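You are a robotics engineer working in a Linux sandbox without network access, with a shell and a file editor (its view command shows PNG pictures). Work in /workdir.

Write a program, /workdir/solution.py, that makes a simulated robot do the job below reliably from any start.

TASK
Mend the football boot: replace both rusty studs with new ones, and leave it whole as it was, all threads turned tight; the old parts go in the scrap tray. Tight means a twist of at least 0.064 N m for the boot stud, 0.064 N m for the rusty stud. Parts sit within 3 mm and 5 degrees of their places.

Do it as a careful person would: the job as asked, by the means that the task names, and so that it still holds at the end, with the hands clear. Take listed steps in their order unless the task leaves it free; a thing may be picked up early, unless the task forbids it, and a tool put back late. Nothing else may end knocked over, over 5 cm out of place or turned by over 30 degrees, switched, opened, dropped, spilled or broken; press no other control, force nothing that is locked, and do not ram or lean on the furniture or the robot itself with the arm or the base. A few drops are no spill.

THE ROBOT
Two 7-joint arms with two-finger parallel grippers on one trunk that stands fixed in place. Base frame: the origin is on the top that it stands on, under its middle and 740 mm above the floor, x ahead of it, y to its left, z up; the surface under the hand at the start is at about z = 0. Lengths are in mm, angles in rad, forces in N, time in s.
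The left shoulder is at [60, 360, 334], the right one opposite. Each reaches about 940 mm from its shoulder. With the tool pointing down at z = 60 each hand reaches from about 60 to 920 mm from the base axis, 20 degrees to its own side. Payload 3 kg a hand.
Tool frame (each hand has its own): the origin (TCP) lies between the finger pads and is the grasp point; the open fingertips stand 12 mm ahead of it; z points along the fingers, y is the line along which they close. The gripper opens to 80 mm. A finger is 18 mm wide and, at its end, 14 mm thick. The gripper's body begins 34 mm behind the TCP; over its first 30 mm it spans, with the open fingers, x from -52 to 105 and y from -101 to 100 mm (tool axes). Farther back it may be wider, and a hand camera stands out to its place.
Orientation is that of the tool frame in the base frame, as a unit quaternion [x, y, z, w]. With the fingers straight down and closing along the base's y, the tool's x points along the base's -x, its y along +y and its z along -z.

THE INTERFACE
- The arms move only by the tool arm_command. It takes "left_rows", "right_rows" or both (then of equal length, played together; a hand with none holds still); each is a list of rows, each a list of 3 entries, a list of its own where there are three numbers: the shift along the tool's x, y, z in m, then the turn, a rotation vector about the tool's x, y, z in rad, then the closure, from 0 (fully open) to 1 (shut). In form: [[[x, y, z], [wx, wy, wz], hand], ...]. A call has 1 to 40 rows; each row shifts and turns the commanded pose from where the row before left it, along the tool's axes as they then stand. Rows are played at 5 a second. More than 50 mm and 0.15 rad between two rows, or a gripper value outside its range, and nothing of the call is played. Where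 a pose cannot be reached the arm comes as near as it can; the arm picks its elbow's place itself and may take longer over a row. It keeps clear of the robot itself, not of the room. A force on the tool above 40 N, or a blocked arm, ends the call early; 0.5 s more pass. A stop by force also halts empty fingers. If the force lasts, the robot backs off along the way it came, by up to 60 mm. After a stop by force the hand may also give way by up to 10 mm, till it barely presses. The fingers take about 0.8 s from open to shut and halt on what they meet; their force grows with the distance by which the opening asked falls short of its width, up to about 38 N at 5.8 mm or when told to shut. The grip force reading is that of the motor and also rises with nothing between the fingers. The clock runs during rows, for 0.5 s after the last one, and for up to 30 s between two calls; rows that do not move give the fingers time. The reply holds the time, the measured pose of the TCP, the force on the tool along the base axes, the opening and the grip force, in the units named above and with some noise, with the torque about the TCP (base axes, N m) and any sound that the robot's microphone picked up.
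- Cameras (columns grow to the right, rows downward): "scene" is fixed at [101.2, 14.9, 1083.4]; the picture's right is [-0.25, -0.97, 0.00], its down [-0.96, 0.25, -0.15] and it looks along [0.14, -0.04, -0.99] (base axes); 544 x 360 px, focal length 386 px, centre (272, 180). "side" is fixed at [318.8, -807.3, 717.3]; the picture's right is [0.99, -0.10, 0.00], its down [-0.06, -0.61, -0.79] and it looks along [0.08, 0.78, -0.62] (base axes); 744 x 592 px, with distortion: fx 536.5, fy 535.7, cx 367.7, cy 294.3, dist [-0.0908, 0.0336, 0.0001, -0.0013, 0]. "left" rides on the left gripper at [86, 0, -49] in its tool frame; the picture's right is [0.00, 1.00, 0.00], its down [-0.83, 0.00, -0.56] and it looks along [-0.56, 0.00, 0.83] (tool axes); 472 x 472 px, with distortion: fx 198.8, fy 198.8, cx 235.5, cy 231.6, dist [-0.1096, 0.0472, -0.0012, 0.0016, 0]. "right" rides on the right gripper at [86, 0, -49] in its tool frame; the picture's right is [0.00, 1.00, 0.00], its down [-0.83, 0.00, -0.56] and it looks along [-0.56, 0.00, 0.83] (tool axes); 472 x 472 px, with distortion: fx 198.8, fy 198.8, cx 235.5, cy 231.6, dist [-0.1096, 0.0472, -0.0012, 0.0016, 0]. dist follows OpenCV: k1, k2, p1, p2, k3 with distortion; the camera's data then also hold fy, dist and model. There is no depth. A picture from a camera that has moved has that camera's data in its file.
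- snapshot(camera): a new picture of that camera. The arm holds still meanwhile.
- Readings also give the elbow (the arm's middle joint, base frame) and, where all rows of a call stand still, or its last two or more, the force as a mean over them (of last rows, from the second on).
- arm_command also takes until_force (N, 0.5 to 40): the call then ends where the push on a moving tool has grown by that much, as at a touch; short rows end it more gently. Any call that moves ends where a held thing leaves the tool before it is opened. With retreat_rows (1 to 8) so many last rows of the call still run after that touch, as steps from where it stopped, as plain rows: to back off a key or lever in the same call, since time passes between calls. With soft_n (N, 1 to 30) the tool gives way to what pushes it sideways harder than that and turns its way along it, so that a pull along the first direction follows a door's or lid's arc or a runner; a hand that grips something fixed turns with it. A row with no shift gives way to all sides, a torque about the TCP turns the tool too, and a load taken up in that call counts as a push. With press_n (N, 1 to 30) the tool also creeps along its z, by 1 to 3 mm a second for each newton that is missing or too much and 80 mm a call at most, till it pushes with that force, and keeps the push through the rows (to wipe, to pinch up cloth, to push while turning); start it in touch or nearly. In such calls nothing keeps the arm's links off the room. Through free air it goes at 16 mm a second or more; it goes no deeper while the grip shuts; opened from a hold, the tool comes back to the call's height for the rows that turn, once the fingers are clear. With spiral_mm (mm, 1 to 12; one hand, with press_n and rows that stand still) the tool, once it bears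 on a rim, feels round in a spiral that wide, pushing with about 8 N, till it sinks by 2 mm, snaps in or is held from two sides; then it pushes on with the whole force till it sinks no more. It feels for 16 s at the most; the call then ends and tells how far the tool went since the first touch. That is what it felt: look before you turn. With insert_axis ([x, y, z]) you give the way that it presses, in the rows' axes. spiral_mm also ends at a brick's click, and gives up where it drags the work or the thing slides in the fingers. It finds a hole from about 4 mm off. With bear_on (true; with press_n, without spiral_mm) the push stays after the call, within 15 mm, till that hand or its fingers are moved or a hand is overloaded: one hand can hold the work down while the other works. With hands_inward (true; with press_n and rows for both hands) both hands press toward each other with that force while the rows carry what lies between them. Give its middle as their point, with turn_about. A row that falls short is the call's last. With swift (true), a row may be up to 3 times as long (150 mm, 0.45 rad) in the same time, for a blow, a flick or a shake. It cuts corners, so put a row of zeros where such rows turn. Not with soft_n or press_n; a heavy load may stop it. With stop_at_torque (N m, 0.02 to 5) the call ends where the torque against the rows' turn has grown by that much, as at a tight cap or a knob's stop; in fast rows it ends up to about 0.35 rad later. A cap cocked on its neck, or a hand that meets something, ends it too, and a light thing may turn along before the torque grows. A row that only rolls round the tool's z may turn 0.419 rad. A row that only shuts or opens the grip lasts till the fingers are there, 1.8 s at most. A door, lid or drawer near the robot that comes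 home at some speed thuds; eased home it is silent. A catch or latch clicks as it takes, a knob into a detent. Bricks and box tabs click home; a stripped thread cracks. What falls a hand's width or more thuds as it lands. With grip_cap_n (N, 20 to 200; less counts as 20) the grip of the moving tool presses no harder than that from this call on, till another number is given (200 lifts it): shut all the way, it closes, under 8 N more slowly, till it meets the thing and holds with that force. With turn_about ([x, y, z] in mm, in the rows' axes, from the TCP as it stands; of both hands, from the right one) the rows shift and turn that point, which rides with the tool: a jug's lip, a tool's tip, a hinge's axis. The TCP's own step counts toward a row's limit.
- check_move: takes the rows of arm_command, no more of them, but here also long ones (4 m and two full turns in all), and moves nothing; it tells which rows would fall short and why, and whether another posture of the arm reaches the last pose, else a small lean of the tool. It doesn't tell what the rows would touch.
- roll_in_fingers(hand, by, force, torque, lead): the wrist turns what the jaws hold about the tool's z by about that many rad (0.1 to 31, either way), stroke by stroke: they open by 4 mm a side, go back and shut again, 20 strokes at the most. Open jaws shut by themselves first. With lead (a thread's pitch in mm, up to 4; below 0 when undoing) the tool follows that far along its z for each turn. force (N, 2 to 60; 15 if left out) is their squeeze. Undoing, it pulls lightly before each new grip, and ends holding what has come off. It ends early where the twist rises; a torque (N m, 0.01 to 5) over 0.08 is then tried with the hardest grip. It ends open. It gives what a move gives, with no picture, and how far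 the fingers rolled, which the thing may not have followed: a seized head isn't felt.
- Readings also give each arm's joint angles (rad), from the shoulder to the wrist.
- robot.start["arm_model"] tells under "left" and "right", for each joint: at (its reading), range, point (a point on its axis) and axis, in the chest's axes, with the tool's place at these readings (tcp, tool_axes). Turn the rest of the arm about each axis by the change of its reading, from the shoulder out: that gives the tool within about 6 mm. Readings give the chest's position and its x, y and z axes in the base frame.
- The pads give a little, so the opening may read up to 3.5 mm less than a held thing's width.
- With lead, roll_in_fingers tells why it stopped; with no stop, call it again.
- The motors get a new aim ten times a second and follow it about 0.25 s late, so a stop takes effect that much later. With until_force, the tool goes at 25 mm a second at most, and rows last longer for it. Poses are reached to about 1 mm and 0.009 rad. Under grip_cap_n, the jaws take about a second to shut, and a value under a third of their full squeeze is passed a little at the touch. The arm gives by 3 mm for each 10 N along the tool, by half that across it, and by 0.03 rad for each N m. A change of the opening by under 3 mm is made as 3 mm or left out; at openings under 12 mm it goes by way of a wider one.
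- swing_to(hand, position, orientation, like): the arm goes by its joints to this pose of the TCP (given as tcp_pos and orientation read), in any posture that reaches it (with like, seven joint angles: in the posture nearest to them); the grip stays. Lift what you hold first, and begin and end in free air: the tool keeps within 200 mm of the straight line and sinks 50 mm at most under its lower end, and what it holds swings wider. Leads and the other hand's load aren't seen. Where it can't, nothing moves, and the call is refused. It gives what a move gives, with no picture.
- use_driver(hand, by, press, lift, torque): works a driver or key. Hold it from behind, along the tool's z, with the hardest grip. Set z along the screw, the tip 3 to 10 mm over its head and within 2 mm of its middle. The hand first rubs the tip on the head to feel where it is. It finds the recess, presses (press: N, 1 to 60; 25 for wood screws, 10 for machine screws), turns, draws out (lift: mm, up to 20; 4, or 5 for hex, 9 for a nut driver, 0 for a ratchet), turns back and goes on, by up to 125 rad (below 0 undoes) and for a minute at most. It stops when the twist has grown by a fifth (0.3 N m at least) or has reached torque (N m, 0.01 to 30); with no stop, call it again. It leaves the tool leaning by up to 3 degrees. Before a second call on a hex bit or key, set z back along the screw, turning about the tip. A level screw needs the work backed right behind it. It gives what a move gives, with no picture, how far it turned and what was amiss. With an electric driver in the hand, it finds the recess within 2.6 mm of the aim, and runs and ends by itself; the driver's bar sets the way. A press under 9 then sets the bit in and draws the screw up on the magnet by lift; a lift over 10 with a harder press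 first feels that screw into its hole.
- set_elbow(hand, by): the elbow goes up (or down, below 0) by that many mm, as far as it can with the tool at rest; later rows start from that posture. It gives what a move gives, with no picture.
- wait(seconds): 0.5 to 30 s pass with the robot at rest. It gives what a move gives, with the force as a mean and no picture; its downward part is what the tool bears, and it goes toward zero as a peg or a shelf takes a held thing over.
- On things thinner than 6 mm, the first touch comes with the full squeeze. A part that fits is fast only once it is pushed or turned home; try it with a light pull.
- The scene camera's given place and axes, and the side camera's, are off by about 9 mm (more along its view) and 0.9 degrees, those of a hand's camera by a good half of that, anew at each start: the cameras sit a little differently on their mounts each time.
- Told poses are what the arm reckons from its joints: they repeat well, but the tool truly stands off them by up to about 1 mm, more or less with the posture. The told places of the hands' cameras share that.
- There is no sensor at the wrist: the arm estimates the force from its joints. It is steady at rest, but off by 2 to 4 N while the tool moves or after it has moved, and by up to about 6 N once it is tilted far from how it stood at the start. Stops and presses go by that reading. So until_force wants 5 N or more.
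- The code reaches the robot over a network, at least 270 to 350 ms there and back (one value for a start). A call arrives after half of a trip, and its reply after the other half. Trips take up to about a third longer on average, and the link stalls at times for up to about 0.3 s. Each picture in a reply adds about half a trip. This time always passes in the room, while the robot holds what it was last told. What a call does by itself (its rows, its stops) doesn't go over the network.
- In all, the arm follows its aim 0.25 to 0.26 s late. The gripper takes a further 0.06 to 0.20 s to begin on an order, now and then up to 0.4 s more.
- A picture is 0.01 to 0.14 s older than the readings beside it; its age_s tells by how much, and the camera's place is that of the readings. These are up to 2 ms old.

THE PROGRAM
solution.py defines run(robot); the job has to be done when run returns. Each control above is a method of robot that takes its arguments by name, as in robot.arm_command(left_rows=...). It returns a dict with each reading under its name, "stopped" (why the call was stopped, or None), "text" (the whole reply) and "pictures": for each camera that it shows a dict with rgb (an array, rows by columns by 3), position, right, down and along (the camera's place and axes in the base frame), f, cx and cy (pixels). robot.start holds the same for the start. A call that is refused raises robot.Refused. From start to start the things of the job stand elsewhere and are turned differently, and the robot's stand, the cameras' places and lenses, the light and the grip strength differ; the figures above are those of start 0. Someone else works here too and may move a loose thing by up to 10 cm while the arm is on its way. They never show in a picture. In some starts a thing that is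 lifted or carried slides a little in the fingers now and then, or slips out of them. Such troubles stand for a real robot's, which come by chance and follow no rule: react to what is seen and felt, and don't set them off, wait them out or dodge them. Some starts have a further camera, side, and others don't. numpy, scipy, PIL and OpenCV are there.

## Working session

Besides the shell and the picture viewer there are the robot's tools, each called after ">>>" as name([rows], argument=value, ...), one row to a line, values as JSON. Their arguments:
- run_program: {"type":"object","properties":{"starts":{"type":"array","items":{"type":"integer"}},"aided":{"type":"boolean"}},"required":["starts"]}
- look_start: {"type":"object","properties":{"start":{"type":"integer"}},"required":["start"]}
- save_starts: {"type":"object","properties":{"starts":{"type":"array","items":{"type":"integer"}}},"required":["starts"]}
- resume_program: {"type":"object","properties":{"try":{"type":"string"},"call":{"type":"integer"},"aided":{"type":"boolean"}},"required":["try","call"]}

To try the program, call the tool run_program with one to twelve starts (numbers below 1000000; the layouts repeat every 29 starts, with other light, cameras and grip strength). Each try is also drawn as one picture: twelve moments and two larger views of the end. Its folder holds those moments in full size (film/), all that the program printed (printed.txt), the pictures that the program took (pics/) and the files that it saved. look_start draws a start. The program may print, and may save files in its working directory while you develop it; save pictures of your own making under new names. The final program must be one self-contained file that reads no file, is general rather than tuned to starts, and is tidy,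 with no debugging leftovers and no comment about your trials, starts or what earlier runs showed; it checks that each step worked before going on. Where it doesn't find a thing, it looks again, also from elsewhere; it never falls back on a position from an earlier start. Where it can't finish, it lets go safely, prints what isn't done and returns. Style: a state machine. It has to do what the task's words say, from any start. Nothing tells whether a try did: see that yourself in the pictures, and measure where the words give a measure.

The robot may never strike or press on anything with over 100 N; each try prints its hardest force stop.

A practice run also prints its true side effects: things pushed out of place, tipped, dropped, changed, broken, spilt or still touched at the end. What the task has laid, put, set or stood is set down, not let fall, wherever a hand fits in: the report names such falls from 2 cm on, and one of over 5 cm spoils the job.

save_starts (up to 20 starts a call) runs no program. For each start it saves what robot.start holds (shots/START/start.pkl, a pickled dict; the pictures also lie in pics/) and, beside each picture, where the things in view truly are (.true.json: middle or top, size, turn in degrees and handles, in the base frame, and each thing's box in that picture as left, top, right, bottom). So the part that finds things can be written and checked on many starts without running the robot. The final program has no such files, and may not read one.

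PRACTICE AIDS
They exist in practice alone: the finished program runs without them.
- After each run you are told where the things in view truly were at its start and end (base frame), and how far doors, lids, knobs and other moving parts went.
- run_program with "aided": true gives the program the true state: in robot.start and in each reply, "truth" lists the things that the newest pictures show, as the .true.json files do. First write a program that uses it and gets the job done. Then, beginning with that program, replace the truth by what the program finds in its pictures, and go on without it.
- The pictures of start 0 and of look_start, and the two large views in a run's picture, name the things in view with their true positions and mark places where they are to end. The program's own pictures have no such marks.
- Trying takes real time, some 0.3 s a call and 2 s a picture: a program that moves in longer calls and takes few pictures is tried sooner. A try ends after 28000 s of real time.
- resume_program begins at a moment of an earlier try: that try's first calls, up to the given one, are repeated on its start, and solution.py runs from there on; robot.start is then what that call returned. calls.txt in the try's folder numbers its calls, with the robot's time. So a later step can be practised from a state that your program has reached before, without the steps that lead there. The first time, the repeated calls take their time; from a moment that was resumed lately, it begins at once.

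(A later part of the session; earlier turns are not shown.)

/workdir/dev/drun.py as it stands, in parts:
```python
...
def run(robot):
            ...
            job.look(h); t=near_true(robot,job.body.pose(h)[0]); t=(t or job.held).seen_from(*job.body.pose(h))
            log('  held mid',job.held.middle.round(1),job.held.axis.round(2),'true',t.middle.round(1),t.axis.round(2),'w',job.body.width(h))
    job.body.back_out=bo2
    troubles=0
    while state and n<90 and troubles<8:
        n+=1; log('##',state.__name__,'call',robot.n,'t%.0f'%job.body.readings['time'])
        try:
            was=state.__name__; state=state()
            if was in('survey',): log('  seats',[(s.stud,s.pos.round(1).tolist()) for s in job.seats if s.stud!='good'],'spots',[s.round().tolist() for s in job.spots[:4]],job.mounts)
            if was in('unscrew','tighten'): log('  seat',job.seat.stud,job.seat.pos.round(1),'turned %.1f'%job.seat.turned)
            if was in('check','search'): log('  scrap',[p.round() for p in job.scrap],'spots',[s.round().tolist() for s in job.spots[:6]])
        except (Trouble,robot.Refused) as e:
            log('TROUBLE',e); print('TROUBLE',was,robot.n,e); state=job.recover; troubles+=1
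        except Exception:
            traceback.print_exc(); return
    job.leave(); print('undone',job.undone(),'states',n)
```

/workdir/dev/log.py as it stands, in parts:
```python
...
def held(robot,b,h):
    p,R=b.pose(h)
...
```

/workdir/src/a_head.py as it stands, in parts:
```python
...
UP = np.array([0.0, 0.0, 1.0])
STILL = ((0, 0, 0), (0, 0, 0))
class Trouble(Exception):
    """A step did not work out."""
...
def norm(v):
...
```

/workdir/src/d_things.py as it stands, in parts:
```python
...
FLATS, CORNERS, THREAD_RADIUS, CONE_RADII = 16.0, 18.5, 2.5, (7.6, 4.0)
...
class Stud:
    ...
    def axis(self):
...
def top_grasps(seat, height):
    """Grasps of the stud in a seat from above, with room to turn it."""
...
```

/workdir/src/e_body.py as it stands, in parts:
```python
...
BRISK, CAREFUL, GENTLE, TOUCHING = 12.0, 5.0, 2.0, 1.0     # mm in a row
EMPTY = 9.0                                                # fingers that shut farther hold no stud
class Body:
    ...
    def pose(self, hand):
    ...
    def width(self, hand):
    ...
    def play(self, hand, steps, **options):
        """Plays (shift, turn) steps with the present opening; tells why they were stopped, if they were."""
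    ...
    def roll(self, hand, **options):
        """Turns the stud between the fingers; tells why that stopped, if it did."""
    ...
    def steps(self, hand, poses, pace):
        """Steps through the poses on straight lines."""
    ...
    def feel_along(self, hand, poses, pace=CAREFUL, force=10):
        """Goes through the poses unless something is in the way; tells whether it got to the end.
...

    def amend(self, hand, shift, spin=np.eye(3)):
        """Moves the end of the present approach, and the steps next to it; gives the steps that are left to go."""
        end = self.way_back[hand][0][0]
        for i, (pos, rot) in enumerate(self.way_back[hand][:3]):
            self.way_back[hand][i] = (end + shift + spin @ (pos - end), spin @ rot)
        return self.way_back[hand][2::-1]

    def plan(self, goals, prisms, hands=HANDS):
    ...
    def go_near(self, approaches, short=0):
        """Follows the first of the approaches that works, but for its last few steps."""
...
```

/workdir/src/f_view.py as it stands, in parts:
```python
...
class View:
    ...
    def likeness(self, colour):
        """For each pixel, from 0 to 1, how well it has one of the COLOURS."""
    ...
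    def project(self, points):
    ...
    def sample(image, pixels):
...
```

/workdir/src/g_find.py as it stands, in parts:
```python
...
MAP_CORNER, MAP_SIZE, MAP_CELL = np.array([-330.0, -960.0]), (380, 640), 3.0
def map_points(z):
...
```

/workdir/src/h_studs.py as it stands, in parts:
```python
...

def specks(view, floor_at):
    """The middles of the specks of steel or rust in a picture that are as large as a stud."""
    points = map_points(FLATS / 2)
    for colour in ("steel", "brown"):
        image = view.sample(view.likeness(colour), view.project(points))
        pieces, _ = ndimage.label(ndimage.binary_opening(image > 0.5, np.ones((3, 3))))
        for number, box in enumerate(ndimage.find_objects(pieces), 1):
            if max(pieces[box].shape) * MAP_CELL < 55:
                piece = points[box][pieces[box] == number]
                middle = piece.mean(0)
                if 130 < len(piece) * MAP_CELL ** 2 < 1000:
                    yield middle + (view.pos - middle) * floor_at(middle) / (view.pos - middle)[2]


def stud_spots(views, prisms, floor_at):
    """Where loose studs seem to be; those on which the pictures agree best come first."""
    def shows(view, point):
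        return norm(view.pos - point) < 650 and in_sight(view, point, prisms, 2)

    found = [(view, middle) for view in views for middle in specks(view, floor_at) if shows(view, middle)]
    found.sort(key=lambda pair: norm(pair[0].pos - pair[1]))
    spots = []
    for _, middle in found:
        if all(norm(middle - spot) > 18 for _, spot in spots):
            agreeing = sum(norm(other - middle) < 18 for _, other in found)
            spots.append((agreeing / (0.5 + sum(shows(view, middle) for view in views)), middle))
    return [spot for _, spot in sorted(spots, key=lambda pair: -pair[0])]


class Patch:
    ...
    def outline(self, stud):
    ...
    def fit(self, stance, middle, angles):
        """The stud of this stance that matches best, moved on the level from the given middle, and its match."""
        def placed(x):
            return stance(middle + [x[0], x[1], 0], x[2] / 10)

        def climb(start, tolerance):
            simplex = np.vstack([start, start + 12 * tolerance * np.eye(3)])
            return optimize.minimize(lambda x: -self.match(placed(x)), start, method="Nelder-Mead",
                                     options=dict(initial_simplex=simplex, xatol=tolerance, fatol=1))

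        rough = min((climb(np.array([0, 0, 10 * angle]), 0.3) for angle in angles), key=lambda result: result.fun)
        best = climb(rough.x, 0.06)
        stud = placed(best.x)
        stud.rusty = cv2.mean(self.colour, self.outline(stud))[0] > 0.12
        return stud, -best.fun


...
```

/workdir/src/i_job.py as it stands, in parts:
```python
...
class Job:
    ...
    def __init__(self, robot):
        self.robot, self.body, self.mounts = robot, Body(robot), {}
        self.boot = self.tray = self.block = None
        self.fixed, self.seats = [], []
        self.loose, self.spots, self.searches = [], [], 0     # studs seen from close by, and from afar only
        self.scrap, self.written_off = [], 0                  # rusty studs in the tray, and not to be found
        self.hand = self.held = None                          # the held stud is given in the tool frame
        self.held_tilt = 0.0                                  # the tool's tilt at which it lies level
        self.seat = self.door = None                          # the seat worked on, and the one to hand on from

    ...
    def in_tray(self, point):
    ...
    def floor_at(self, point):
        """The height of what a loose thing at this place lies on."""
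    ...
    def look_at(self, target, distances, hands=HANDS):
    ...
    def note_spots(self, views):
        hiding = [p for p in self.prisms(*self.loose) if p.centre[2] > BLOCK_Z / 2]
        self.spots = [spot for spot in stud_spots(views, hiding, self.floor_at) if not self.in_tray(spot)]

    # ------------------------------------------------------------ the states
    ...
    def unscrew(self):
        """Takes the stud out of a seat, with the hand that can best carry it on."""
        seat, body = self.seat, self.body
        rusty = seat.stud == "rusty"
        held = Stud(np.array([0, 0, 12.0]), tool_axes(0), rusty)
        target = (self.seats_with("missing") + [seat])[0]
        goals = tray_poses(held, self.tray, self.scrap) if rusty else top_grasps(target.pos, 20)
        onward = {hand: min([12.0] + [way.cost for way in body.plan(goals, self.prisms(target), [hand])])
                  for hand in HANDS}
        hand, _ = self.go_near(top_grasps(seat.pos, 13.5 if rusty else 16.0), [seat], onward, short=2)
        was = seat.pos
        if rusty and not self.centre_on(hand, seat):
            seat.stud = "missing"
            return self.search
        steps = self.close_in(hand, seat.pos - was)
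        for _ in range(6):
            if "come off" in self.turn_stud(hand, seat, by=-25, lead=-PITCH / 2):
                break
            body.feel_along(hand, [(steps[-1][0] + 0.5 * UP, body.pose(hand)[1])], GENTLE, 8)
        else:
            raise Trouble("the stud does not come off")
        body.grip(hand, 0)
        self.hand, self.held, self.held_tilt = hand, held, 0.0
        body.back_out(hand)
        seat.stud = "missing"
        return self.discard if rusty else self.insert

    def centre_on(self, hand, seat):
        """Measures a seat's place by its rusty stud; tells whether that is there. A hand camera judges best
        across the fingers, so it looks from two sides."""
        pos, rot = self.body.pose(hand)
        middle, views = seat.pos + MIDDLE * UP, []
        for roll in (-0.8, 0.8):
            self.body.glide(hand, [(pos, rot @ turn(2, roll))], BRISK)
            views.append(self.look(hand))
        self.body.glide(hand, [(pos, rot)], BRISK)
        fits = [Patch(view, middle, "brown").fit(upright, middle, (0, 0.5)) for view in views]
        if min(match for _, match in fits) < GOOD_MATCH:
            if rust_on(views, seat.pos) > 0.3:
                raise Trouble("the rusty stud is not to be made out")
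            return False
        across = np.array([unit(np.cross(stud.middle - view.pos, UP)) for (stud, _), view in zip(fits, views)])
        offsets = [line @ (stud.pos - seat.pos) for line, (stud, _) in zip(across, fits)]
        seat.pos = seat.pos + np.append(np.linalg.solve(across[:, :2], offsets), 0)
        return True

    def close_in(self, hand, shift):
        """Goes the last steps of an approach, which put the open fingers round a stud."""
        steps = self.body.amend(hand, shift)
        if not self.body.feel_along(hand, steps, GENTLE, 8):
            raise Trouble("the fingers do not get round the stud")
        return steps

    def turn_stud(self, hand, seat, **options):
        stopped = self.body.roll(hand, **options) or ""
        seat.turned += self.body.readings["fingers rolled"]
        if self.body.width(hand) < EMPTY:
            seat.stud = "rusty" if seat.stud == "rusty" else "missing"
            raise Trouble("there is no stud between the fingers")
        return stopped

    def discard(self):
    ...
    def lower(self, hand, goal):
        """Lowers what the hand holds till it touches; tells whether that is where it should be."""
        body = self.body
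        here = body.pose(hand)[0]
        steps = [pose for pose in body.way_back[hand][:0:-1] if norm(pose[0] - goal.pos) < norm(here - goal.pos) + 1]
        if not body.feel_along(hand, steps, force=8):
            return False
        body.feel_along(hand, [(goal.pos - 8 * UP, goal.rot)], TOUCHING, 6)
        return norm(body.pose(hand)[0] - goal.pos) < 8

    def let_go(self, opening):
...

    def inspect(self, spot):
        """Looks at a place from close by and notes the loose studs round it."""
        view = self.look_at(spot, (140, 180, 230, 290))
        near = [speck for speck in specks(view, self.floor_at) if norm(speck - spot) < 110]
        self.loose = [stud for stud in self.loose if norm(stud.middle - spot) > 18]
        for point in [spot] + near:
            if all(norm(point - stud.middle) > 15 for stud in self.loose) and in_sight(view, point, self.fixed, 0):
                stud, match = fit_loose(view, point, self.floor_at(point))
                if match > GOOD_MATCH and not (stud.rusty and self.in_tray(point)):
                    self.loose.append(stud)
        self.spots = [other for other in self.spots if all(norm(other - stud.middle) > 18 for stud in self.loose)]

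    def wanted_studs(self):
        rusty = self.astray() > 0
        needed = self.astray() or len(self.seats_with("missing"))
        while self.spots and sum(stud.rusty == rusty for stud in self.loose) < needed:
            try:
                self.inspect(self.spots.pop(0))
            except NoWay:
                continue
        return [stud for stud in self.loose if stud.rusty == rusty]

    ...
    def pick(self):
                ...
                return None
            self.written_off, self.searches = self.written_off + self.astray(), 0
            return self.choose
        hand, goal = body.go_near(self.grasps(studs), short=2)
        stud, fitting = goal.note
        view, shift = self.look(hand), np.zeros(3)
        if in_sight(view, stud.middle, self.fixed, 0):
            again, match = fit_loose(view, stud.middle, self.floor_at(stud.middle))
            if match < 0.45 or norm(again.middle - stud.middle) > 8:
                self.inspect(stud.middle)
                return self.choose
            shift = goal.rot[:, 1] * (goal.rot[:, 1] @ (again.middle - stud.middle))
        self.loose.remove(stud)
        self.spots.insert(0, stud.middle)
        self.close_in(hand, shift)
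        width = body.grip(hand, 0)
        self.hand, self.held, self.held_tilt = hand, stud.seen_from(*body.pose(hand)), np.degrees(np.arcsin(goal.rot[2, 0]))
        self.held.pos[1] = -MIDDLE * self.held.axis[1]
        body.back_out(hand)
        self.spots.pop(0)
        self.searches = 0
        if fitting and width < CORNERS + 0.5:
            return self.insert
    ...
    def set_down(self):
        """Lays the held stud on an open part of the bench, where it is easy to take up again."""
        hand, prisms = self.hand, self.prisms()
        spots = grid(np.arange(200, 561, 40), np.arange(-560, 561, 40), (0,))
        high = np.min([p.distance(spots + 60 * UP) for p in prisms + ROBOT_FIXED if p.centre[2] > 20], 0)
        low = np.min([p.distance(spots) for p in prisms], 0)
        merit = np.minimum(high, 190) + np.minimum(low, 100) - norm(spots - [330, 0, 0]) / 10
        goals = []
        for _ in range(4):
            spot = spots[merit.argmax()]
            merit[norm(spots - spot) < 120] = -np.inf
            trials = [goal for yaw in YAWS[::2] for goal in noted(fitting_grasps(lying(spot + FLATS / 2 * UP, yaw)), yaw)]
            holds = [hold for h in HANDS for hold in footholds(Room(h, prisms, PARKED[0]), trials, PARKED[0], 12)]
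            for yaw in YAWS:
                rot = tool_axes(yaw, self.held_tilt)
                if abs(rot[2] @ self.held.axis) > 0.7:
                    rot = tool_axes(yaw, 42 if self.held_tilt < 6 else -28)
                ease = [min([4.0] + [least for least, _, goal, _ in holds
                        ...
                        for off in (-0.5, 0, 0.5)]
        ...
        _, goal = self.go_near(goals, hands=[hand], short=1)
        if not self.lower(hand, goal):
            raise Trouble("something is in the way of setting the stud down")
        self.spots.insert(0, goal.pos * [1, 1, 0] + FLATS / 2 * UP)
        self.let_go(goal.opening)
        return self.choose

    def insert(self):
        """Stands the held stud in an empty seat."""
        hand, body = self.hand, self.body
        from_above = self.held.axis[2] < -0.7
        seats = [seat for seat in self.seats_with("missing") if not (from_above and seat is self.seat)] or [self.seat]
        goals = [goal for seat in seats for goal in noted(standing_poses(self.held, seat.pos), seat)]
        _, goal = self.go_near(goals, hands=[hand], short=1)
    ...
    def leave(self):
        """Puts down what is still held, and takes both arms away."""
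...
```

View /workdir/tmp/a.png

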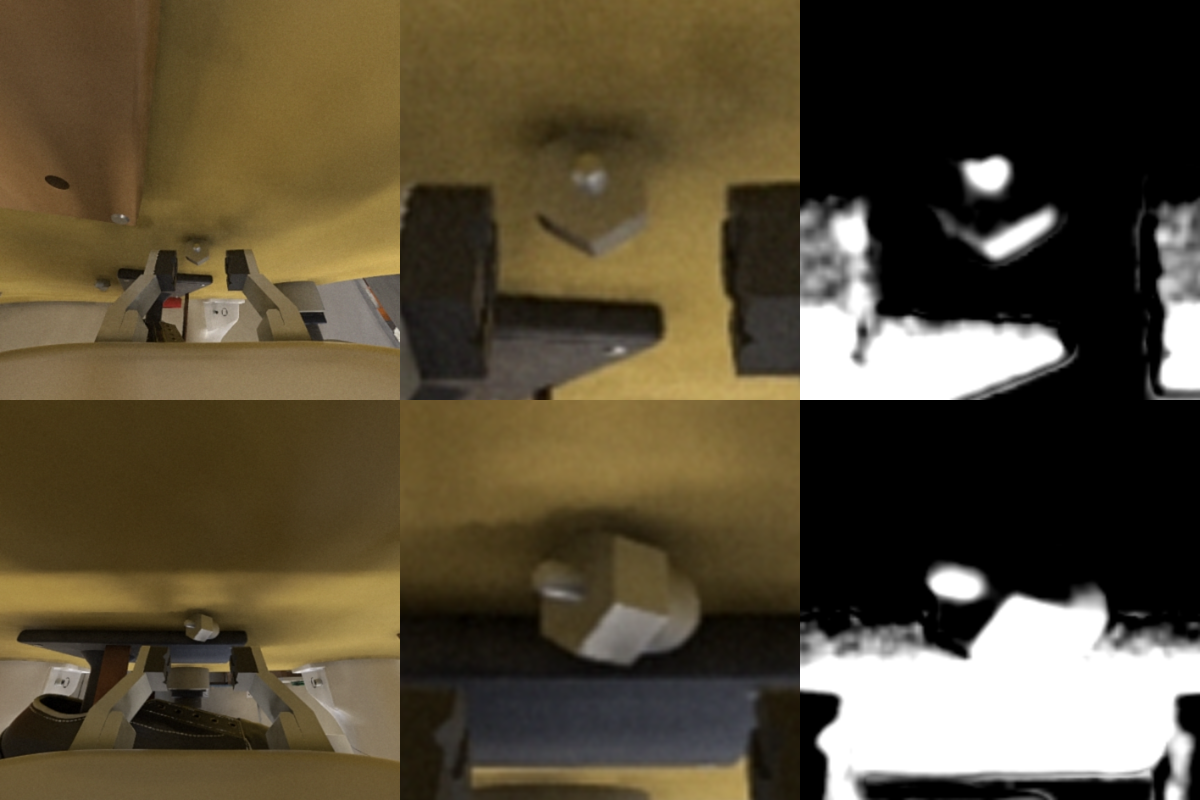

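```bash
cd /workdir && cat > dev/sub.py <<'E'
def sub(f,a,b,n=1):
    f='/workdir/src/'+f if '/' not in f else f
    s=open(f).read(); assert s.count(a)>=1,(f,a); assert n==0 or s.count(a)==n,(f,a,s.count(a)); open(f,'w').write(s.replace(a,b))
E
python3 - <<'E'
exec(open('/workdir/dev/sub.py').read())
# spots by colour
sub('h_studs.py','''def specks(view, floor_at):
    """The middles of the specks of steel or rust in a picture that are as large as a stud."""
    points = map_points(FLATS / 2)
    for colour in ("steel", "brown"):
        image = view.sample(view.likeness(colour), view.project(points))
        pieces, _ = ndimage.label(ndimage.binary_opening(image > 0.5, np.ones((3, 3))))
        for number, box in enumerate(ndimage.find_objects(pieces), 1):
            if max(pieces[box].shape) * MAP_CELL < 55:
                piece = points[box][pieces[box] == number]
                middle = piece.mean(0)
                if 130 < len(piece) * MAP_CELL ** 2 < 1000:
                    yield middle + (view.pos - middle) * floor_at(middle) / (view.pos - middle)[2]


def stud_spots(views, prisms, floor_at):''','''def specks(view, rusty, floor_at):
    """The middles of the specks of rust or of steel in a picture that are as large as a stud."""
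    points = map_points(FLATS / 2)
    image = view.sample(view.likeness("brown" if rusty else "steel"), view.project(points))
    pieces, _ = ndimage.label(ndimage.binary_opening(image > 0.5, np.ones((3, 3))))
    for number, box in enumerate(ndimage.find_objects(pieces), 1):
        piece = points[box][pieces[box] == number]
        if max(pieces[box].shape) * MAP_CELL < 55 and 130 < len(piece) * MAP_CELL ** 2 < 1000:
            middle = piece.mean(0)
            yield middle + (view.pos - middle) * floor_at(middle) / (view.pos - middle)[2]


def stud_spots(views, rusty, prisms, floor_at):''')
sub('h_studs.py','for middle in specks(view, floor_at) if','for middle in specks(view, rusty, floor_at) if')
J='i_job.py'
sub(J,'''        self.loose, self.spots, self.searches = [], [], 0     # studs seen from close by, and from afar only
''','''        self.loose, self.searches = [], 0                     # the studs seen from close by
        self.spots = {True: [], False: []}                    # where rusty and new ones seem to be, seen from afar
        self.doubted = False                                  # whether the last pick was put off for another look
''')
sub(J,'''        self.spots = [spot for spot in stud_spots(views, hiding, self.floor_at) if not self.in_tray(spot)]
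''','''        self.spots = {rusty: [spot for spot in stud_spots(views, rusty, hiding, self.floor_at)
                              if not (rusty and self.in_tray(spot))] for rusty in self.spots}

    def move_seat(self, seat, place):
        """Takes a better measure of a seat's place, which tells of its neighbours' places as well."""
        shift = (place - seat.pos) * [1, 1, 0]
        for other in [other for other in self.seats if norm(other.pos - seat.pos) < 100]:
            other.pos = other.pos + shift
''')
sub(J,'''        seat.pos = seat.pos + np.append(np.linalg.solve(across[:, :2], offsets), 0)
''','''        self.move_seat(seat, seat.pos + np.append(np.linalg.solve(across[:, :2], offsets), 0))
''')
sub(J,'''            body.feel_along(hand, [(steps[-1][0] + 0.5 * UP, body.pose(hand)[1])], GENTLE, 8)
''','''            body.feel_along(hand, [(seat.pos + (height + 0.5) * UP, body.pose(hand)[1])], GENTLE, 8)
''')
sub(J,'''        hand, _ = self.go_near(top_grasps(seat.pos, 13.5 if rusty else 16.0), [seat], onward, short=2)
        was = seat.pos
''','''        height, was = 13.5 if rusty else 16.0, seat.pos
        hand, _ = self.go_near(top_grasps(seat.pos, height), [seat], onward, short=2)
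''')
sub(J,'''        steps = self.close_in(hand, seat.pos - was)
''','''        self.close_in(hand, seat.pos - was)
''')
sub(J,'''        steps = self.body.amend(hand, shift)
        if not self.body.feel_along(hand, steps, GENTLE, 8):
            raise Trouble("the fingers do not get round the stud")
        return steps

    def turn_stud(self, hand, seat, **options):
        stopped = self.body.roll(hand, **options) or ""
        seat.turned += self.body.readings["fingers rolled"]
        if self.body.width(hand) < EMPTY:
            seat.stud = "rusty" if seat.stud == "rusty" else "missing"
            raise Trouble("there is no stud between the fingers")
        return stopped
''','''        if not self.body.feel_along(hand, self.body.amend(hand, shift), GENTLE, 8):
            raise Trouble("the fingers do not get round the stud")

    def turn_stud(self, hand, seat, **options):
        """Rolls the stud in a seat. In a long roll the hand settles on the seat's axis."""
        stopped = self.body.roll(hand, **options) or ""
        rolled = self.body.readings["fingers rolled"]
        if self.body.width(hand) < EMPTY:
            seat.stud = "rusty" if seat.stud == "rusty" else "missing"
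            raise Trouble("there is no stud between the fingers")
        seat.turned += rolled
        if abs(rolled) > 10 and not stopped:
            seat.felt.append(self.body.pose(hand)[0])
            self.move_seat(seat, np.mean(seat.felt, 0))
        return stopped
''')
sub(J,'''if norm(pose[0] - goal.pos) < norm(here - goal.pos) + 1]
        if not body.feel_along(hand, steps, force=8):
''','''if norm(pose[0] - goal.pos) < norm(here - goal.pos) - 3]
        if steps and not body.feel_along(hand, steps, force=8):
''')
sub(J,'''    def inspect(self, spot):
        """Looks at a place from close by and notes the loose studs round it."""
        view = self.look_at(spot, (140, 180, 230, 290))
        near = [speck for speck in specks(view, self.floor_at) if norm(speck - spot) < 110]
''','''    def inspect(self, spot, rusty):
        """Looks at a place from close by and notes the loose studs round it."""
        view = self.look_at(spot, (140, 180, 230, 290))
        near = [speck for speck in specks(view, rusty, self.floor_at) if norm(speck - spot) < 130]
''')
sub(J,'''        self.spots = [other for other in self.spots if all(norm(other - stud.middle) > 18 for stud in self.loose)]
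''','''        for spots in self.spots.values():
            spots[:] = [other for other in spots if all(norm(other - stud.middle) > 18 for stud in self.loose)]
''')
sub(J,'''        while self.spots and sum(stud.rusty == rusty for stud in self.loose) < needed:
            try:
                self.inspect(self.spots.pop(0))
''','''        while self.spots[rusty] and sum(stud.rusty == rusty for stud in self.loose) < needed:
            try:
                self.inspect(self.spots[rusty].pop(0), rusty)
''')
sub(J,'''            if match < 0.45 or norm(again.middle - stud.middle) > 8:
                self.inspect(stud.middle)
                return self.choose
            shift = goal.rot[:, 1] * (goal.rot[:, 1] @ (again.middle - stud.middle))
        self.loose.remove(stud)
        self.spots.insert(0, stud.middle)
''','''            if match > 0.5 and norm(again.middle - stud.middle) < 6:
                shift = goal.rot[:, 1] * (goal.rot[:, 1] @ (again.middle - stud.middle))
            elif not self.doubted:
                self.doubted = True
                self.inspect(stud.middle, stud.rusty)
                return self.choose
        self.doubted = False
        self.loose.remove(stud)
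        self.spots[stud.rusty].insert(0, stud.middle)
''')
sub(J,'''        self.spots.pop(0)
        self.searches = 0
''','''        self.spots[stud.rusty].pop(0)
        self.searches = 0
''')
sub(J,'''        self.spots.insert(0, goal.pos * [1, 1, 0] + FLATS / 2 * UP)
''','''        self.spots[self.held.rusty].insert(0, goal.pos * [1, 1, 0] + FLATS / 2 * UP)
''')
sub(J,'''        if not self.lower(hand, goal):
            raise Trouble("the stud does not come to rest on its seat")
        down = (-UP @ body.pose(hand)[1]).tolist()
        felt = body.play(hand, [STILL] * 3, press_n=6, spiral_mm=5, insert_axis=down) or ""
        off = body.pose(hand)[0] - goal.pos
        body.amend(hand, off * [1, 1, 0])
        if "sank" not in felt or not -5.5 < off[2] < 2.5:
            raise Trouble("the stud does not go into its seat")
        seat.stud, seat.turned, self.door = "standing", 0.0, None if from_above else seat
        self.let_go(goal.opening)
        return self.choose
''','''        for reach in (0, 4, 6):
            if not self.lower(hand, goal):
                raise Trouble("the stud does not come to rest on its seat")
            seat.stud, seat.turned, self.door = "standing", 0.0, None if from_above else seat
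            if reach:
                body.play(hand, [STILL] * 3, press_n=6, spiral_mm=reach, insert_axis=(-UP @ goal.rot).tolist())
            if self.is_fast(hand):
                body.amend(hand, (body.pose(hand)[0] - goal.pos) * [1, 1, 0])
                self.let_go(goal.opening)
                return self.choose
            seat.stud = "missing"
        raise Trouble("the stud does not go into its seat")

    def is_fast(self, hand):
        """Tells by a light pull whether the thread has taken the held stud."""
        pos, rot = self.body.pose(hand)
        return not self.body.feel_along(hand, [(pos + 8 * UP, rot)], TOUCHING, 6)
''')
sub('e_body.py','''    def amend(self, hand, shift, spin=np.eye(3)):
        """Moves the end of the present approach, and the steps next to it; gives the steps that are left to go."""
        end = self.way_back[hand][0][0]
        for i, (pos, rot) in enumerate(self.way_back[hand][:3]):
            self.way_back[hand][i] = (end + shift + spin @ (pos - end), spin @ rot)
        return self.way_back[hand][2::-1]
''','''    def amend(self, hand, shift):
        """Moves the last steps of the present approach, and gives them."""
        path = self.way_back[hand]
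        path[:3] = [(pos + shift, rot) for pos, rot in path[:3]]
        return path[2::-1]
''')
sub('h_studs.py','stud.rusty = cv2.mean(self.colour, self.outline(stud))[0] > 0.12','stud.rusty = bool(cv2.mean(self.colour, self.outline(stud))[0] > 0.12)')
D='/workdir/dev/drun.py'
sub(D,"job.spots[:4]]","job.spots[False][:4]]")
sub(D,"[s.round().tolist() for s in job.spots[:6]]","{k:[s.round().tolist() for s in v[:5]] for k,v in job.spots.items()}")
sub(D,"    job.leave(); print","    try: job.leave()\n    except Trouble as e: print('leave',e)\n    print")
E
dev/b.sh src/[a-y]_*.py dev/log.py dev/drun.py; OMP_NUM_THREADS=1 python3 tmp/feas2.py 1 4 16 2
```

```text
1727 solution.py
1  tray 1.4 4.4 | top0 2.9 2.3 ins 2.3 1.7 | top5 2.6  -  ins  -  6.4 t8
4  tray 0.7 0.9 | top0 2.3 2.4 ins 2.0 1.7 | top5 2.6  -  ins  -   -  t5
16  tray 1.4 2.1 | top0 2.3 4.3 ins 4.2 6.0 | top5 4.5 2.6 ins 2.1 1.8 t11
2  tray 4.5 2.4 | top0 2.3 4.6 ins 1.9 1.7 | top5 3.4  -  ins  -   -  t9
```

>>> run_program(starts=[59,60,62,63,64,67,70,71,74,77,79,83], aided=true)

```text
start 59: the program ran to its end; ended at 1092 s after 231 calls; force stops 0; side effects: none; picture: runs/035_start59/film.png
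truly, at the start (base frame, mm): boot stud middle [216.0, 158.0, 150.0], turned -90.0 degrees; boot stud middle [152.0, -180.0, 8.0], turned 86.0 degrees; boot stud middle [226.0, 32.0, 150.0], turned -90.0 degrees; boot stud middle [165.0, 32.0, 150.0], turned -90.0 degrees; boot stud middle [117.0, -65.0, 8.0], turned -156.0 degrees; boot stud middle [166.0, -24.0, 150.0], turned -90.0 degrees; rusty stud middle [176.0, 158.0, 150.0], turned -90.0 degrees; rusty stud middle [226.0, -24.0, 150.0], turned -90.0 degrees; scrap top [265.0, 351.0, 4.0], turned -85.0 degrees; leaflet middle [492.0, -68.0, 133.0], turned -86.0 degrees
truly, at the end (base frame, mm): boot stud middle [216.0, 158.0, 150.0], turned -90.0 degrees; boot stud middle [176.0, 158.0, 150.0], turned -80.0 degrees; boot stud middle [226.0, 32.0, 150.0], turned -90.0 degrees; boot stud middle [165.0, 32.0, 150.0], turned -90.0 degrees; boot stud middle [247.0, -144.0, 8.0], turned -65.0 degrees; boot stud middle [166.0, -24.0, 150.0], turned -90.0 degrees; rusty stud middle [270.0, 315.0, 17.0], turned -180.0 degrees; rusty stud middle [265.0, 345.0, 17.0], turned 0.0 degrees; scrap top [265.0, 353.0, 4.0], turned -85.0 degrees
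TROUBLE set_down 199 there is no way to get there
TROUBLE set_down 202 there is no way to get there
TROUBLE set_down 205 there is no way to get there
TROUBLE set_down 208 there is no way to get there
TROUBLE set_down 211 there is no way to get there
TROUBLE set_down 214 there is no way to get there
TROUBLE set_down 217 there is no way to get there
TROUBLE set_down 220 there is no way to get there
undone ['a seat of the boot has no stud'] states 35

start 60: the program ran to its end; ended at 950 s after 236 calls; force stops 0; side effects: none; picture: runs/035_start60/film.png
truly, at the start (base frame, mm): boot stud middle [266.0, 308.0, 150.0], turned -90.0 degrees; boot stud middle [149.0, 166.0, 8.0], turned -177.0 degrees; boot stud middle [276.0, 182.0, 150.0], turned -90.0 degrees; boot stud middle [215.0, 182.0, 150.0], turned -90.0 degrees; boot stud middle [165.0, 123.0, 8.0], turned 46.0 degrees; boot stud middle [216.0, 126.0, 150.0], turned -90.0 degrees; rusty stud middle [226.0, 308.0, 150.0], turned -90.0 degrees; rusty stud middle [276.0, 126.0, 150.0], turned -90.0 degrees; scrap top [369.0, 430.0, 4.0], turned -73.0 degrees; leaflet middle [592.0, 144.0, 133.0], turned -89.0 degrees; scrap tray middle [369.0, 430.0, 14.0], turned -73.0 degrees
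truly, at the end (base frame, mm): boot stud middle [266.0, 308.0, 150.0], turned -90.0 degrees; boot stud middle [431.0, -274.0, 8.0], turned -143.0 degrees; boot stud middle [276.0, 182.0, 150.0], turned -90.0 degrees; boot stud middle [215.0, 182.0, 150.0], turned -90.0 degrees; boot stud middle [165.0, 123.0, 8.0], turned 46.0 degrees; boot stud middle [216.0, 126.0, 150.0], turned -90.0 degrees; rusty stud middle [376.0, 394.0, 14.0], turned -177.0 degrees; rusty stud middle [393.0, 385.0, 12.0], turned -145.0 degrees; scrap top [370.0, 429.0, 4.0], turned -73.0 degrees
TROUBLE insert 163 the stud does not go into its seat
TROUBLE set_down 172 something is in the way of setting the stud down
TROUBLE set_down 180 something is in the way of setting the stud down
TROUBLE set_down 188 something is in the way of setting the stud down
TROUBLE set_down 197 something is in the way of setting the stud down
TROUBLE set_down 205 something is in the way of setting the stud down
TROUBLE set_down 213 something is in the way of setting the stud down
TROUBLE set_down 221 something is in the way of setting the stud down
undone ['a seat of the boot has no stud', 'a seat of the boot has no stud'] states 27

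start 62: the program ran to its end; ended at 1920 s after 518 calls; force stops 0; side effects: none; picture: runs/035_start62/film.png
truly, at the start (base frame, mm): boot stud middle [266.0, 208.0, 150.0], turned -90.0 degrees; boot stud middle [356.0, -88.0, 8.0], turned 96.0 degrees; boot stud middle [276.0, 82.0, 150.0], turned -90.0 degrees; boot stud middle [215.0, 82.0, 150.0], turned -90.0 degrees; boot stud middle [236.0, -204.0, 8.0], turned 48.0 degrees; boot stud middle [216.0, 26.0, 150.0], turned -90.0 degrees; rusty stud middle [226.0, 208.0, 150.0], turned -90.0 degrees; rusty stud middle [276.0, 26.0, 150.0], turned -90.0 degrees; scrap top [428.0, 312.0, 4.0], turned -100.0 degrees; leaflet middle [565.0, -23.0, 133.0], turned -100.0 degrees; scrap tray middle [428.0, 312.0, 14.0], turned -100.0 degrees
truly, at the end (base frame, mm): boot stud middle [266.0, 208.0, 150.0], turned -90.0 degrees; boot stud middle [276.0, 26.0, 150.0], turned 63.0 degrees; boot stud middle [276.0, 82.0, 150.0], turned -90.0 degrees; boot stud middle [215.0, 82.0, 150.0], turned -90.0 degrees; boot stud middle [226.0, 208.0, 150.0], turned 107.0 degrees; boot stud middle [216.0, 26.0, 150.0], turned -90.0 degrees; rusty stud middle [421.0, 280.0, 17.0], turned 150.0 degrees; rusty stud middle [432.0, 336.0, 17.0], turned -150.0 degrees; scrap top [429.0, 314.0, 4.0], turned -100.0 degrees
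TROUBLE insert 122 the stud does not go into its seat
TROUBLE insert 174 the stud does not go into its seat
TROUBLE insert 224 the stud does not go into its seat
TROUBLE insert 377 the stud does not go into its seat
TROUBLE pick 407 the left hand has lost its stud
undone [] states 56

start 63: the program ran to its end; ended at 341 s after 172 calls; force stops 0; side effects: none; picture: runs/035_start63/film.png
truly, at the start (base frame, mm): boot stud middle [266.0, 108.0, 150.0], turned -90.0 degrees; boot stud middle [125.0, -35.0, 8.0], turned -9.0 degrees; boot stud middle [276.0, -18.0, 150.0], turned -90.0 degrees; boot stud middle [215.0, -18.0, 150.0], turned -90.0 degrees; boot stud middle [138.0, -112.0, 8.0], turned 34.0 degrees; boot stud middle [216.0, -74.0, 150.0], turned -90.0 degrees; rusty stud middle [226.0, 108.0, 150.0], turned -90.0 degrees; rusty stud middle [276.0, -74.0, 150.0], turned -90.0 degrees; scrap top [248.0, 274.0, 4.0], turned -76.0 degrees; leaflet middle [568.0, 136.0, 133.0], turned -104.0 degrees
truly, at the end (base frame, mm): boot stud middle [266.0, 108.0, 150.0], turned -90.0 degrees; boot stud middle [125.0, -35.0, 8.0], turned -9.0 degrees; boot stud middle [276.0, -18.0, 150.0], turned -90.0 degrees; boot stud middle [215.0, -18.0, 150.0], turned -90.0 degrees; boot stud middle [138.0, -112.0, 8.0], turned 34.0 degrees; boot stud middle [216.0, -74.0, 150.0], turned -90.0 degrees; rusty stud middle [226.0, 108.0, 150.0], turned -90.0 degrees; rusty stud middle [237.0, -39.0, 143.0], turned -32.0 degrees; scrap top [248.0, 274.0, 4.0], turned -76.0 degrees
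TROUBLE unscrew 49 the right hand is caught on something
TROUBLE recover 63 the right hand is caught on something
TROUBLE recover 77 the right hand is caught on something
TROUBLE recover 91 the right hand is caught on something
TROUBLE recover 105 the right hand is caught on something
TROUBLE recover 119 the right hand is caught on something
TROUBLE recover 133 the right hand is caught on something
TROUBLE recover 147 the right hand is caught on something
undone ['a rusty stud is still on the boot', 'a rusty stud is still on the boot'] states 10

start 64: the program ran to its end; ended at 958 s after 204 calls; force stops 0; side effects: none; picture: runs/035_start64/film.png
truly, at the start (base frame, mm): boot stud middle [216.0, 108.0, 150.0], turned -90.0 degrees; boot stud middle [247.0, 81.0, 20.0], turned 53.0 degrees; boot stud middle [226.0, -18.0, 150.0], turned -90.0 degrees; boot stud middle [165.0, -18.0, 150.0], turned -90.0 degrees; boot stud middle [364.0, -266.0, 8.0], turned 151.0 degrees; boot stud middle [166.0, -74.0, 150.0], turned -90.0 degrees; rusty stud middle [176.0, 108.0, 150.0], turned -90.0 degrees; rusty stud middle [226.0, -74.0, 150.0], turned -90.0 degrees; scrap top [350.0, 258.0, 4.0], turned -89.0 degrees; leaflet middle [528.0, 91.0, 133.0], turned -93.0 degrees; scrap tray middle [350.0, 258.0, 14.0], turned -89.0 degrees
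truly, at the end (base frame, mm): boot stud middle [216.0, 108.0, 150.0], turned -90.0 degrees; boot stud middle [247.0, 81.0, 20.0], turned 53.0 degrees; boot stud middle [226.0, -18.0, 150.0], turned -90.0 degrees; boot stud middle [165.0, -18.0, 150.0], turned -90.0 degrees; boot stud middle [176.0, 108.0, 151.0], turned 38.0 degrees; boot stud middle [166.0, -74.0, 150.0], turned -90.0 degrees; rusty stud middle [351.0, 226.0, 17.0], turned 180.0 degrees; rusty stud middle [365.0, 257.0, 12.0], turned 73.0 degrees; scrap top [350.0, 259.0, 4.0], turned -89.0 degrees
TROUBLE tighten 157 the stud cannot be turned: the jaws are shut, and hold nothing
TROUBLE tighten 165 there is no way to get there
TROUBLE tighten 171 there is no way to get there
TROUBLE tighten 177 there is no way to get there
TROUBLE tighten 183 there is no way to get there
TROUBLE tighten 189 there is no way to get there
TROUBLE tighten 195 there is no way to get there
TROUBLE tighten 201 there is no way to get there
undone ['a seat of the boot has no stud', 'a new stud is not tight'] states 36

start 67: the program ran to its end; ended at 2935 s after 935 calls; force stops 1, the hardest at 65 N; side effects: none; picture: runs/035_start67/film.png
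truly, at the start (base frame, mm): boot stud middle [266.0, 108.0, 150.0], turned -90.0 degrees; boot stud middle [159.0, -42.0, 8.0], turned 169.0 degrees; boot stud middle [276.0, -18.0, 150.0], turned -90.0 degrees; boot stud middle [215.0, -18.0, 150.0], turned -90.0 degrees; boot stud middle [303.0, -192.0, 8.0], turned 124.0 degrees; boot stud middle [216.0, -74.0, 150.0], turned -90.0 degrees; rusty stud middle [226.0, 108.0, 150.0], turned -90.0 degrees; rusty stud middle [276.0, -74.0, 150.0], turned -90.0 degrees; scrap top [211.0, 280.0, 4.0], turned -122.0 degrees; leaflet middle [581.0, 38.0, 133.0], turned -77.0 degrees
truly, at the end (base frame, mm): boot stud middle [266.0, 108.0, 150.0], turned -90.0 degrees; boot stud middle [226.0, 108.0, 150.0], turned -18.0 degrees; boot stud middle [276.0, -18.0, 150.0], turned -90.0 degrees; boot stud middle [215.0, -18.0, 150.0], turned -90.0 degrees; boot stud middle [817.0, 601.0, 8.0], turned -83.0 degrees; boot stud middle [216.0, -74.0, 150.0], turned -90.0 degrees; rusty stud middle [198.0, 253.0, 17.0], turned -180.0 degrees; rusty stud middle [226.0, 296.0, 12.0], turned 22.0 degrees; scrap top [211.0, 282.0, 4.0], turned -122.0 degrees
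TROUBLE insert 174 the stud does not go into its seat
TROUBLE set_down 178 the left hand has lost its stud
TROUBLE insert 435 the stud does not go into its seat
TROUBLE set_down 441 the left hand has lost its stud
TROUBLE insert 510 the left hand has lost its stud
TROUBLE pick 586 the left hand has lost its stud
TROUBLE insert 685 the left hand has lost its stud
undone ['a seat of the boot has no stud'] states 90

start 70: the program ran to its end; ended at 1529 s after 281 calls; force stops 0; side effects: none; picture: runs/035_start70/film.png
truly, at the start (base frame, mm): boot stud middle [266.0, 8.0, 150.0], turned -90.0 degrees; boot stud middle [308.0, -210.0, 8.0], turned -141.0 degrees; boot stud middle [276.0, -118.0, 150.0], turned -90.0 degrees; boot stud middle [215.0, -118.0, 150.0], turned -90.0 degrees; boot stud middle [164.0, -155.0, 8.0], turned -105.0 degrees; boot stud middle [216.0, -174.0, 150.0], turned -90.0 degrees; rusty stud middle [226.0, 8.0, 150.0], turned -90.0 degrees; rusty stud middle [276.0, -174.0, 150.0], turned -90.0 degrees; scrap top [287.0, 218.0, 4.0], turned -127.0 degrees; leaflet middle [550.0, -189.0, 133.0], turned -92.0 degrees
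truly, at the end (base frame, mm): boot stud middle [266.0, 8.0, 150.0], turned -90.0 degrees; boot stud middle [215.0, -212.0, 8.0], turned -94.0 degrees; boot stud middle [276.0, -118.0, 150.0], turned -90.0 degrees; boot stud middle [215.0, -118.0, 150.0], turned -90.0 degrees; boot stud middle [164.0, -155.0, 8.0], turned -105.0 degrees; boot stud middle [216.0, -174.0, 150.0], turned -90.0 degrees; rusty stud middle [303.0, 237.0, 17.0], turned -60.0 degrees; rusty stud middle [270.0, 193.0, 17.0], turned -180.0 degrees; scrap top [287.0, 218.0, 4.0], turned -127.0 degrees
TROUBLE pick 173 there is no way to get there
TROUBLE pick 188 there is no way to get there
TROUBLE pick 203 there is no way to get there
TROUBLE pick 218 there is no way to get there
TROUBLE pick 233 there is no way to get there
TROUBLE pick 248 there is no way to get there
TROUBLE pick 263 there is no way to get there
TROUBLE pick 278 there is no way to get there
undone ['a seat of the boot has no stud', 'a seat of the boot has no stud'] states 32

start 71: the program ran to its end; ended at 1024 s after 304 calls; force stops 1, the hardest at 40 N; side effects: none; picture: runs/035_start71/film.png
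truly, at the start (base frame, mm): boot stud middle [266.0, 108.0, 150.0], turned -90.0 degrees; boot stud middle [240.0, -341.0, 8.0], turned 14.0 degrees; boot stud middle [276.0, -18.0, 150.0], turned -90.0 degrees; boot stud middle [215.0, -18.0, 150.0], turned -90.0 degrees; boot stud middle [141.0, -76.0, 8.0], turned -10.0 degrees; boot stud middle [216.0, -74.0, 150.0], turned -90.0 degrees; rusty stud middle [226.0, 108.0, 150.0], turned -90.0 degrees; rusty stud middle [276.0, -74.0, 150.0], turned -90.0 degrees; scrap top [262.0, 337.0, 4.0], turned -57.0 degrees; leaflet middle [599.0, 26.0, 133.0], turned -77.0 degrees
truly, at the end (base frame, mm): boot stud middle [266.0, 108.0, 150.0], turned -90.0 degrees; boot stud middle [168.0, 287.0, 8.0], turned -140.0 degrees; boot stud middle [276.0, -18.0, 150.0], turned -90.0 degrees; boot stud middle [215.0, -18.0, 150.0], turned -90.0 degrees; boot stud middle [126.0, -104.0, 8.0], turned -16.0 degrees; boot stud middle [216.0, -74.0, 150.0], turned -90.0 degrees; rusty stud middle [247.0, 359.0, 17.0], turned -150.0 degrees; rusty stud middle [278.0, 314.0, 17.0], turned -60.0 degrees; scrap top [263.0, 339.0, 4.0], turned -57.0 degrees
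TROUBLE insert 163 the stud does not go into its seat
TROUBLE insert 217 the stud does not go into its seat
TROUBLE set_down 220 the left hand has lost its stud
TROUBLE set_down 265 there is no way to get there
TROUBLE set_down 271 there is no way to get there
TROUBLE set_down 277 there is no way to get there
TROUBLE set_down 283 there is no way to get there
TROUBLE set_down 289 there is no way to get there
undone ['a seat of the boot has no stud', 'a seat of the boot has no stud'] states 32

start 74: the program ran to its end; ended at 482 s after 90 calls; force stops 0; side effects: none; picture: runs/035_start74/film.png
truly, at the start (base frame, mm): boot stud middle [234.0, -108.0, 150.0], turned 90.0 degrees; boot stud middle [215.0, 144.0, 8.0], turned -112.0 degrees; boot stud middle [224.0, 18.0, 150.0], turned 90.0 degrees; boot stud middle [285.0, 18.0, 150.0], turned 90.0 degrees; boot stud middle [282.0, 166.0, 8.0], turned -86.0 degrees; boot stud middle [284.0, 74.0, 150.0], turned 90.0 degrees; rusty stud middle [274.0, -108.0, 150.0], turned 90.0 degrees; rusty stud middle [224.0, 74.0, 150.0], turned 90.0 degrees; scrap top [349.0, -211.0, 4.0], turned 15.0 degrees; scrap tray middle [349.0, -211.0, 14.0], turned 15.0 degrees
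truly, at the end (base frame, mm): boot stud middle [234.0, -108.0, 150.0], turned 90.0 degrees; boot stud middle [215.0, 144.0, 8.0], turned -112.0 degrees; boot stud middle [224.0, 18.0, 150.0], turned 90.0 degrees; boot stud middle [285.0, 18.0, 150.0], turned 90.0 degrees; boot stud middle [282.0, 166.0, 8.0], turned -86.0 degrees; boot stud middle [284.0, 74.0, 150.0], turned 90.0 degrees; rusty stud middle [274.0, -108.0, 150.0], turned 90.0 degrees; rusty stud middle [371.0, -203.0, 17.0], turned 30.0 degrees; scrap top [349.0, -211.0, 4.0], turned 15.0 degrees; scrap tray middle [349.0, -211.0, 14.0], turned 15.0 degrees
TROUBLE unscrew 54 the right hand has lost its stud
TROUBLE unscrew 89 there is no way to get there
TROUBLE unscrew 89 there is no way to get there
TROUBLE unscrew 89 there is no way to get there
TROUBLE unscrew 89 there is no way to get there
TROUBLE unscrew 89 there is no way to get there
TROUBLE unscrew 89 there is no way to get there
TROUBLE unscrew 89 there is no way to get there
undone ['a seat of the boot has no stud', 'a rusty stud is still on the boot'] states 27

start 77: the program ran to its end; ended at 1886 s after 309 calls; force stops 0; side effects: none; picture: runs/035_start77/film.png
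truly, at the start (base frame, mm): boot stud middle [266.0, 108.0, 150.0], turned -90.0 degrees; boot stud middle [370.0, 22.0, 8.0], turned 24.0 degrees; boot stud middle [276.0, -18.0, 150.0], turned -90.0 degrees; boot stud middle [215.0, -18.0, 150.0], turned -90.0 degrees; boot stud middle [156.0, -35.0, 8.0], turned 109.0 degrees; boot stud middle [216.0, -74.0, 150.0], turned -90.0 degrees; rusty stud middle [226.0, 108.0, 150.0], turned -90.0 degrees; rusty stud middle [276.0, -74.0, 150.0], turned -90.0 degrees; scrap top [438.0, 266.0, 4.0], turned -61.0 degrees; leaflet middle [583.0, -66.0, 133.0], turned -101.0 degrees; scrap tray middle [438.0, 266.0, 14.0], turned -61.0 degrees
truly, at the end (base frame, mm): boot stud middle [266.0, 108.0, 150.0], turned -90.0 degrees; boot stud middle [226.0, 108.0, 150.0], turned -46.0 degrees; boot stud middle [276.0, -18.0, 150.0], turned -90.0 degrees; boot stud middle [215.0, -18.0, 150.0], turned -90.0 degrees; boot stud middle [276.0, -74.0, 150.0], turned -169.0 degrees; boot stud middle [216.0, -74.0, 150.0], turned -90.0 degrees; rusty stud middle [420.0, 285.0, 17.0], turned 180.0 degrees; rusty stud middle [448.0, 236.0, 17.0], turned -60.0 degrees; scrap top [438.0, 266.0, 4.0], turned -61.0 degrees
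TROUBLE tighten 195 the stud cannot be turned: the force on the tool changed by as much as was asked; the commanded pose is now the measured one
TROUBLE tighten 208 the stud cannot be turned: the jaws are shut, and hold nothing
undone [] states 36

start 79: the program ran to its end; ended at 732 s after 207 calls; force stops 0; side effects: none; picture: runs/035_start79/film.png
truly, at the start (base frame, mm): boot stud middle [266.0, -92.0, 150.0], turned -90.0 degrees; boot stud middle [225.0, -484.0, 8.0], turned 138.0 degrees; boot stud middle [276.0, -218.0, 150.0], turned -90.0 degrees; boot stud middle [215.0, -218.0, 150.0], turned -90.0 degrees; boot stud middle [154.0, -189.0, 8.0], turned 165.0 degrees; boot stud middle [216.0, -274.0, 150.0], turned -90.0 degrees; rusty stud middle [226.0, -92.0, 150.0], turned -90.0 degrees; rusty stud middle [276.0, -274.0, 150.0], turned -90.0 degrees; scrap top [245.0, 68.0, 4.0], turned -78.0 degrees; leaflet middle [702.0, -319.0, 133.0], turned -85.0 degrees
truly, at the end (base frame, mm): boot stud middle [266.0, -92.0, 150.0], turned -90.0 degrees; boot stud middle [225.0, -484.0, 8.0], turned 138.0 degrees; boot stud middle [276.0, -218.0, 150.0], turned -90.0 degrees; boot stud middle [215.0, -218.0, 150.0], turned -90.0 degrees; boot stud middle [154.0, -189.0, 8.0], turned 165.0 degrees; boot stud middle [216.0, -274.0, 150.0], turned -90.0 degrees; rusty stud middle [228.0, -88.0, 156.0], turned 150.0 degrees; rusty stud middle [249.0, 40.0, 17.0], turned -90.0 degrees; scrap top [245.0, 68.0, 4.0], turned -78.0 degrees; scrap tray middle [245.0, 68.0, 14.0], turned -78.0 degrees
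TROUBLE unscrew 87 the left hand is caught on something
TROUBLE recover 101 the left hand is caught on something
TROUBLE recover 115 the left hand is caught on something
TROUBLE recover 129 the left hand is caught on something
TROUBLE recover 143 the left hand is caught on something
TROUBLE recover 157 the left hand is caught on something
TROUBLE recover 171 the left hand is caught on something
TROUBLE recover 185 the left hand is caught on something
undone ['a seat of the boot has no stud', 'a rusty stud is still on the boot'] states 13

start 83: the program ran to its end; ended at 1615 s after 351 calls; force stops 0; side effects: none; picture: runs/035_start83/film.png
truly, at the start (base frame, mm): boot stud middle [216.0, 58.0, 150.0], turned -90.0 degrees; boot stud middle [182.0, -272.0, 8.0], turned 112.0 degrees; boot stud middle [226.0, -68.0, 150.0], turned -90.0 degrees; boot stud middle [165.0, -68.0, 150.0], turned -90.0 degrees; boot stud middle [313.0, -191.0, 8.0], turned -154.0 degrees; boot stud middle [166.0, -124.0, 150.0], turned -90.0 degrees; rusty stud middle [176.0, 58.0, 150.0], turned -90.0 degrees; rusty stud middle [226.0, -124.0, 150.0], turned -90.0 degrees; scrap top [268.0, 200.0, 4.0], turned -83.0 degrees; leaflet middle [501.0, 51.0, 133.0], turned -105.0 degrees
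truly, at the end (base frame, mm): boot stud middle [216.0, 58.0, 150.0], turned -90.0 degrees; boot stud middle [226.0, -124.0, 150.0], turned -138.0 degrees; boot stud middle [226.0, -68.0, 150.0], turned -90.0 degrees; boot stud middle [165.0, -68.0, 150.0], turned -90.0 degrees; boot stud middle [176.0, 58.0, 150.0], turned -155.0 degrees; boot stud middle [166.0, -124.0, 150.0], turned -90.0 degrees; rusty stud middle [263.0, 226.0, 17.0], turned 150.0 degrees; rusty stud middle [272.0, 173.0, 17.0], turned -90.0 degrees; scrap top [268.0, 201.0, 4.0], turned -83.0 degrees
TROUBLE insert 175 the stud does not go into its seat
TROUBLE tighten 250 the stud cannot be turned: the jaws are shut, and hold nothing
undone [] states 36
```

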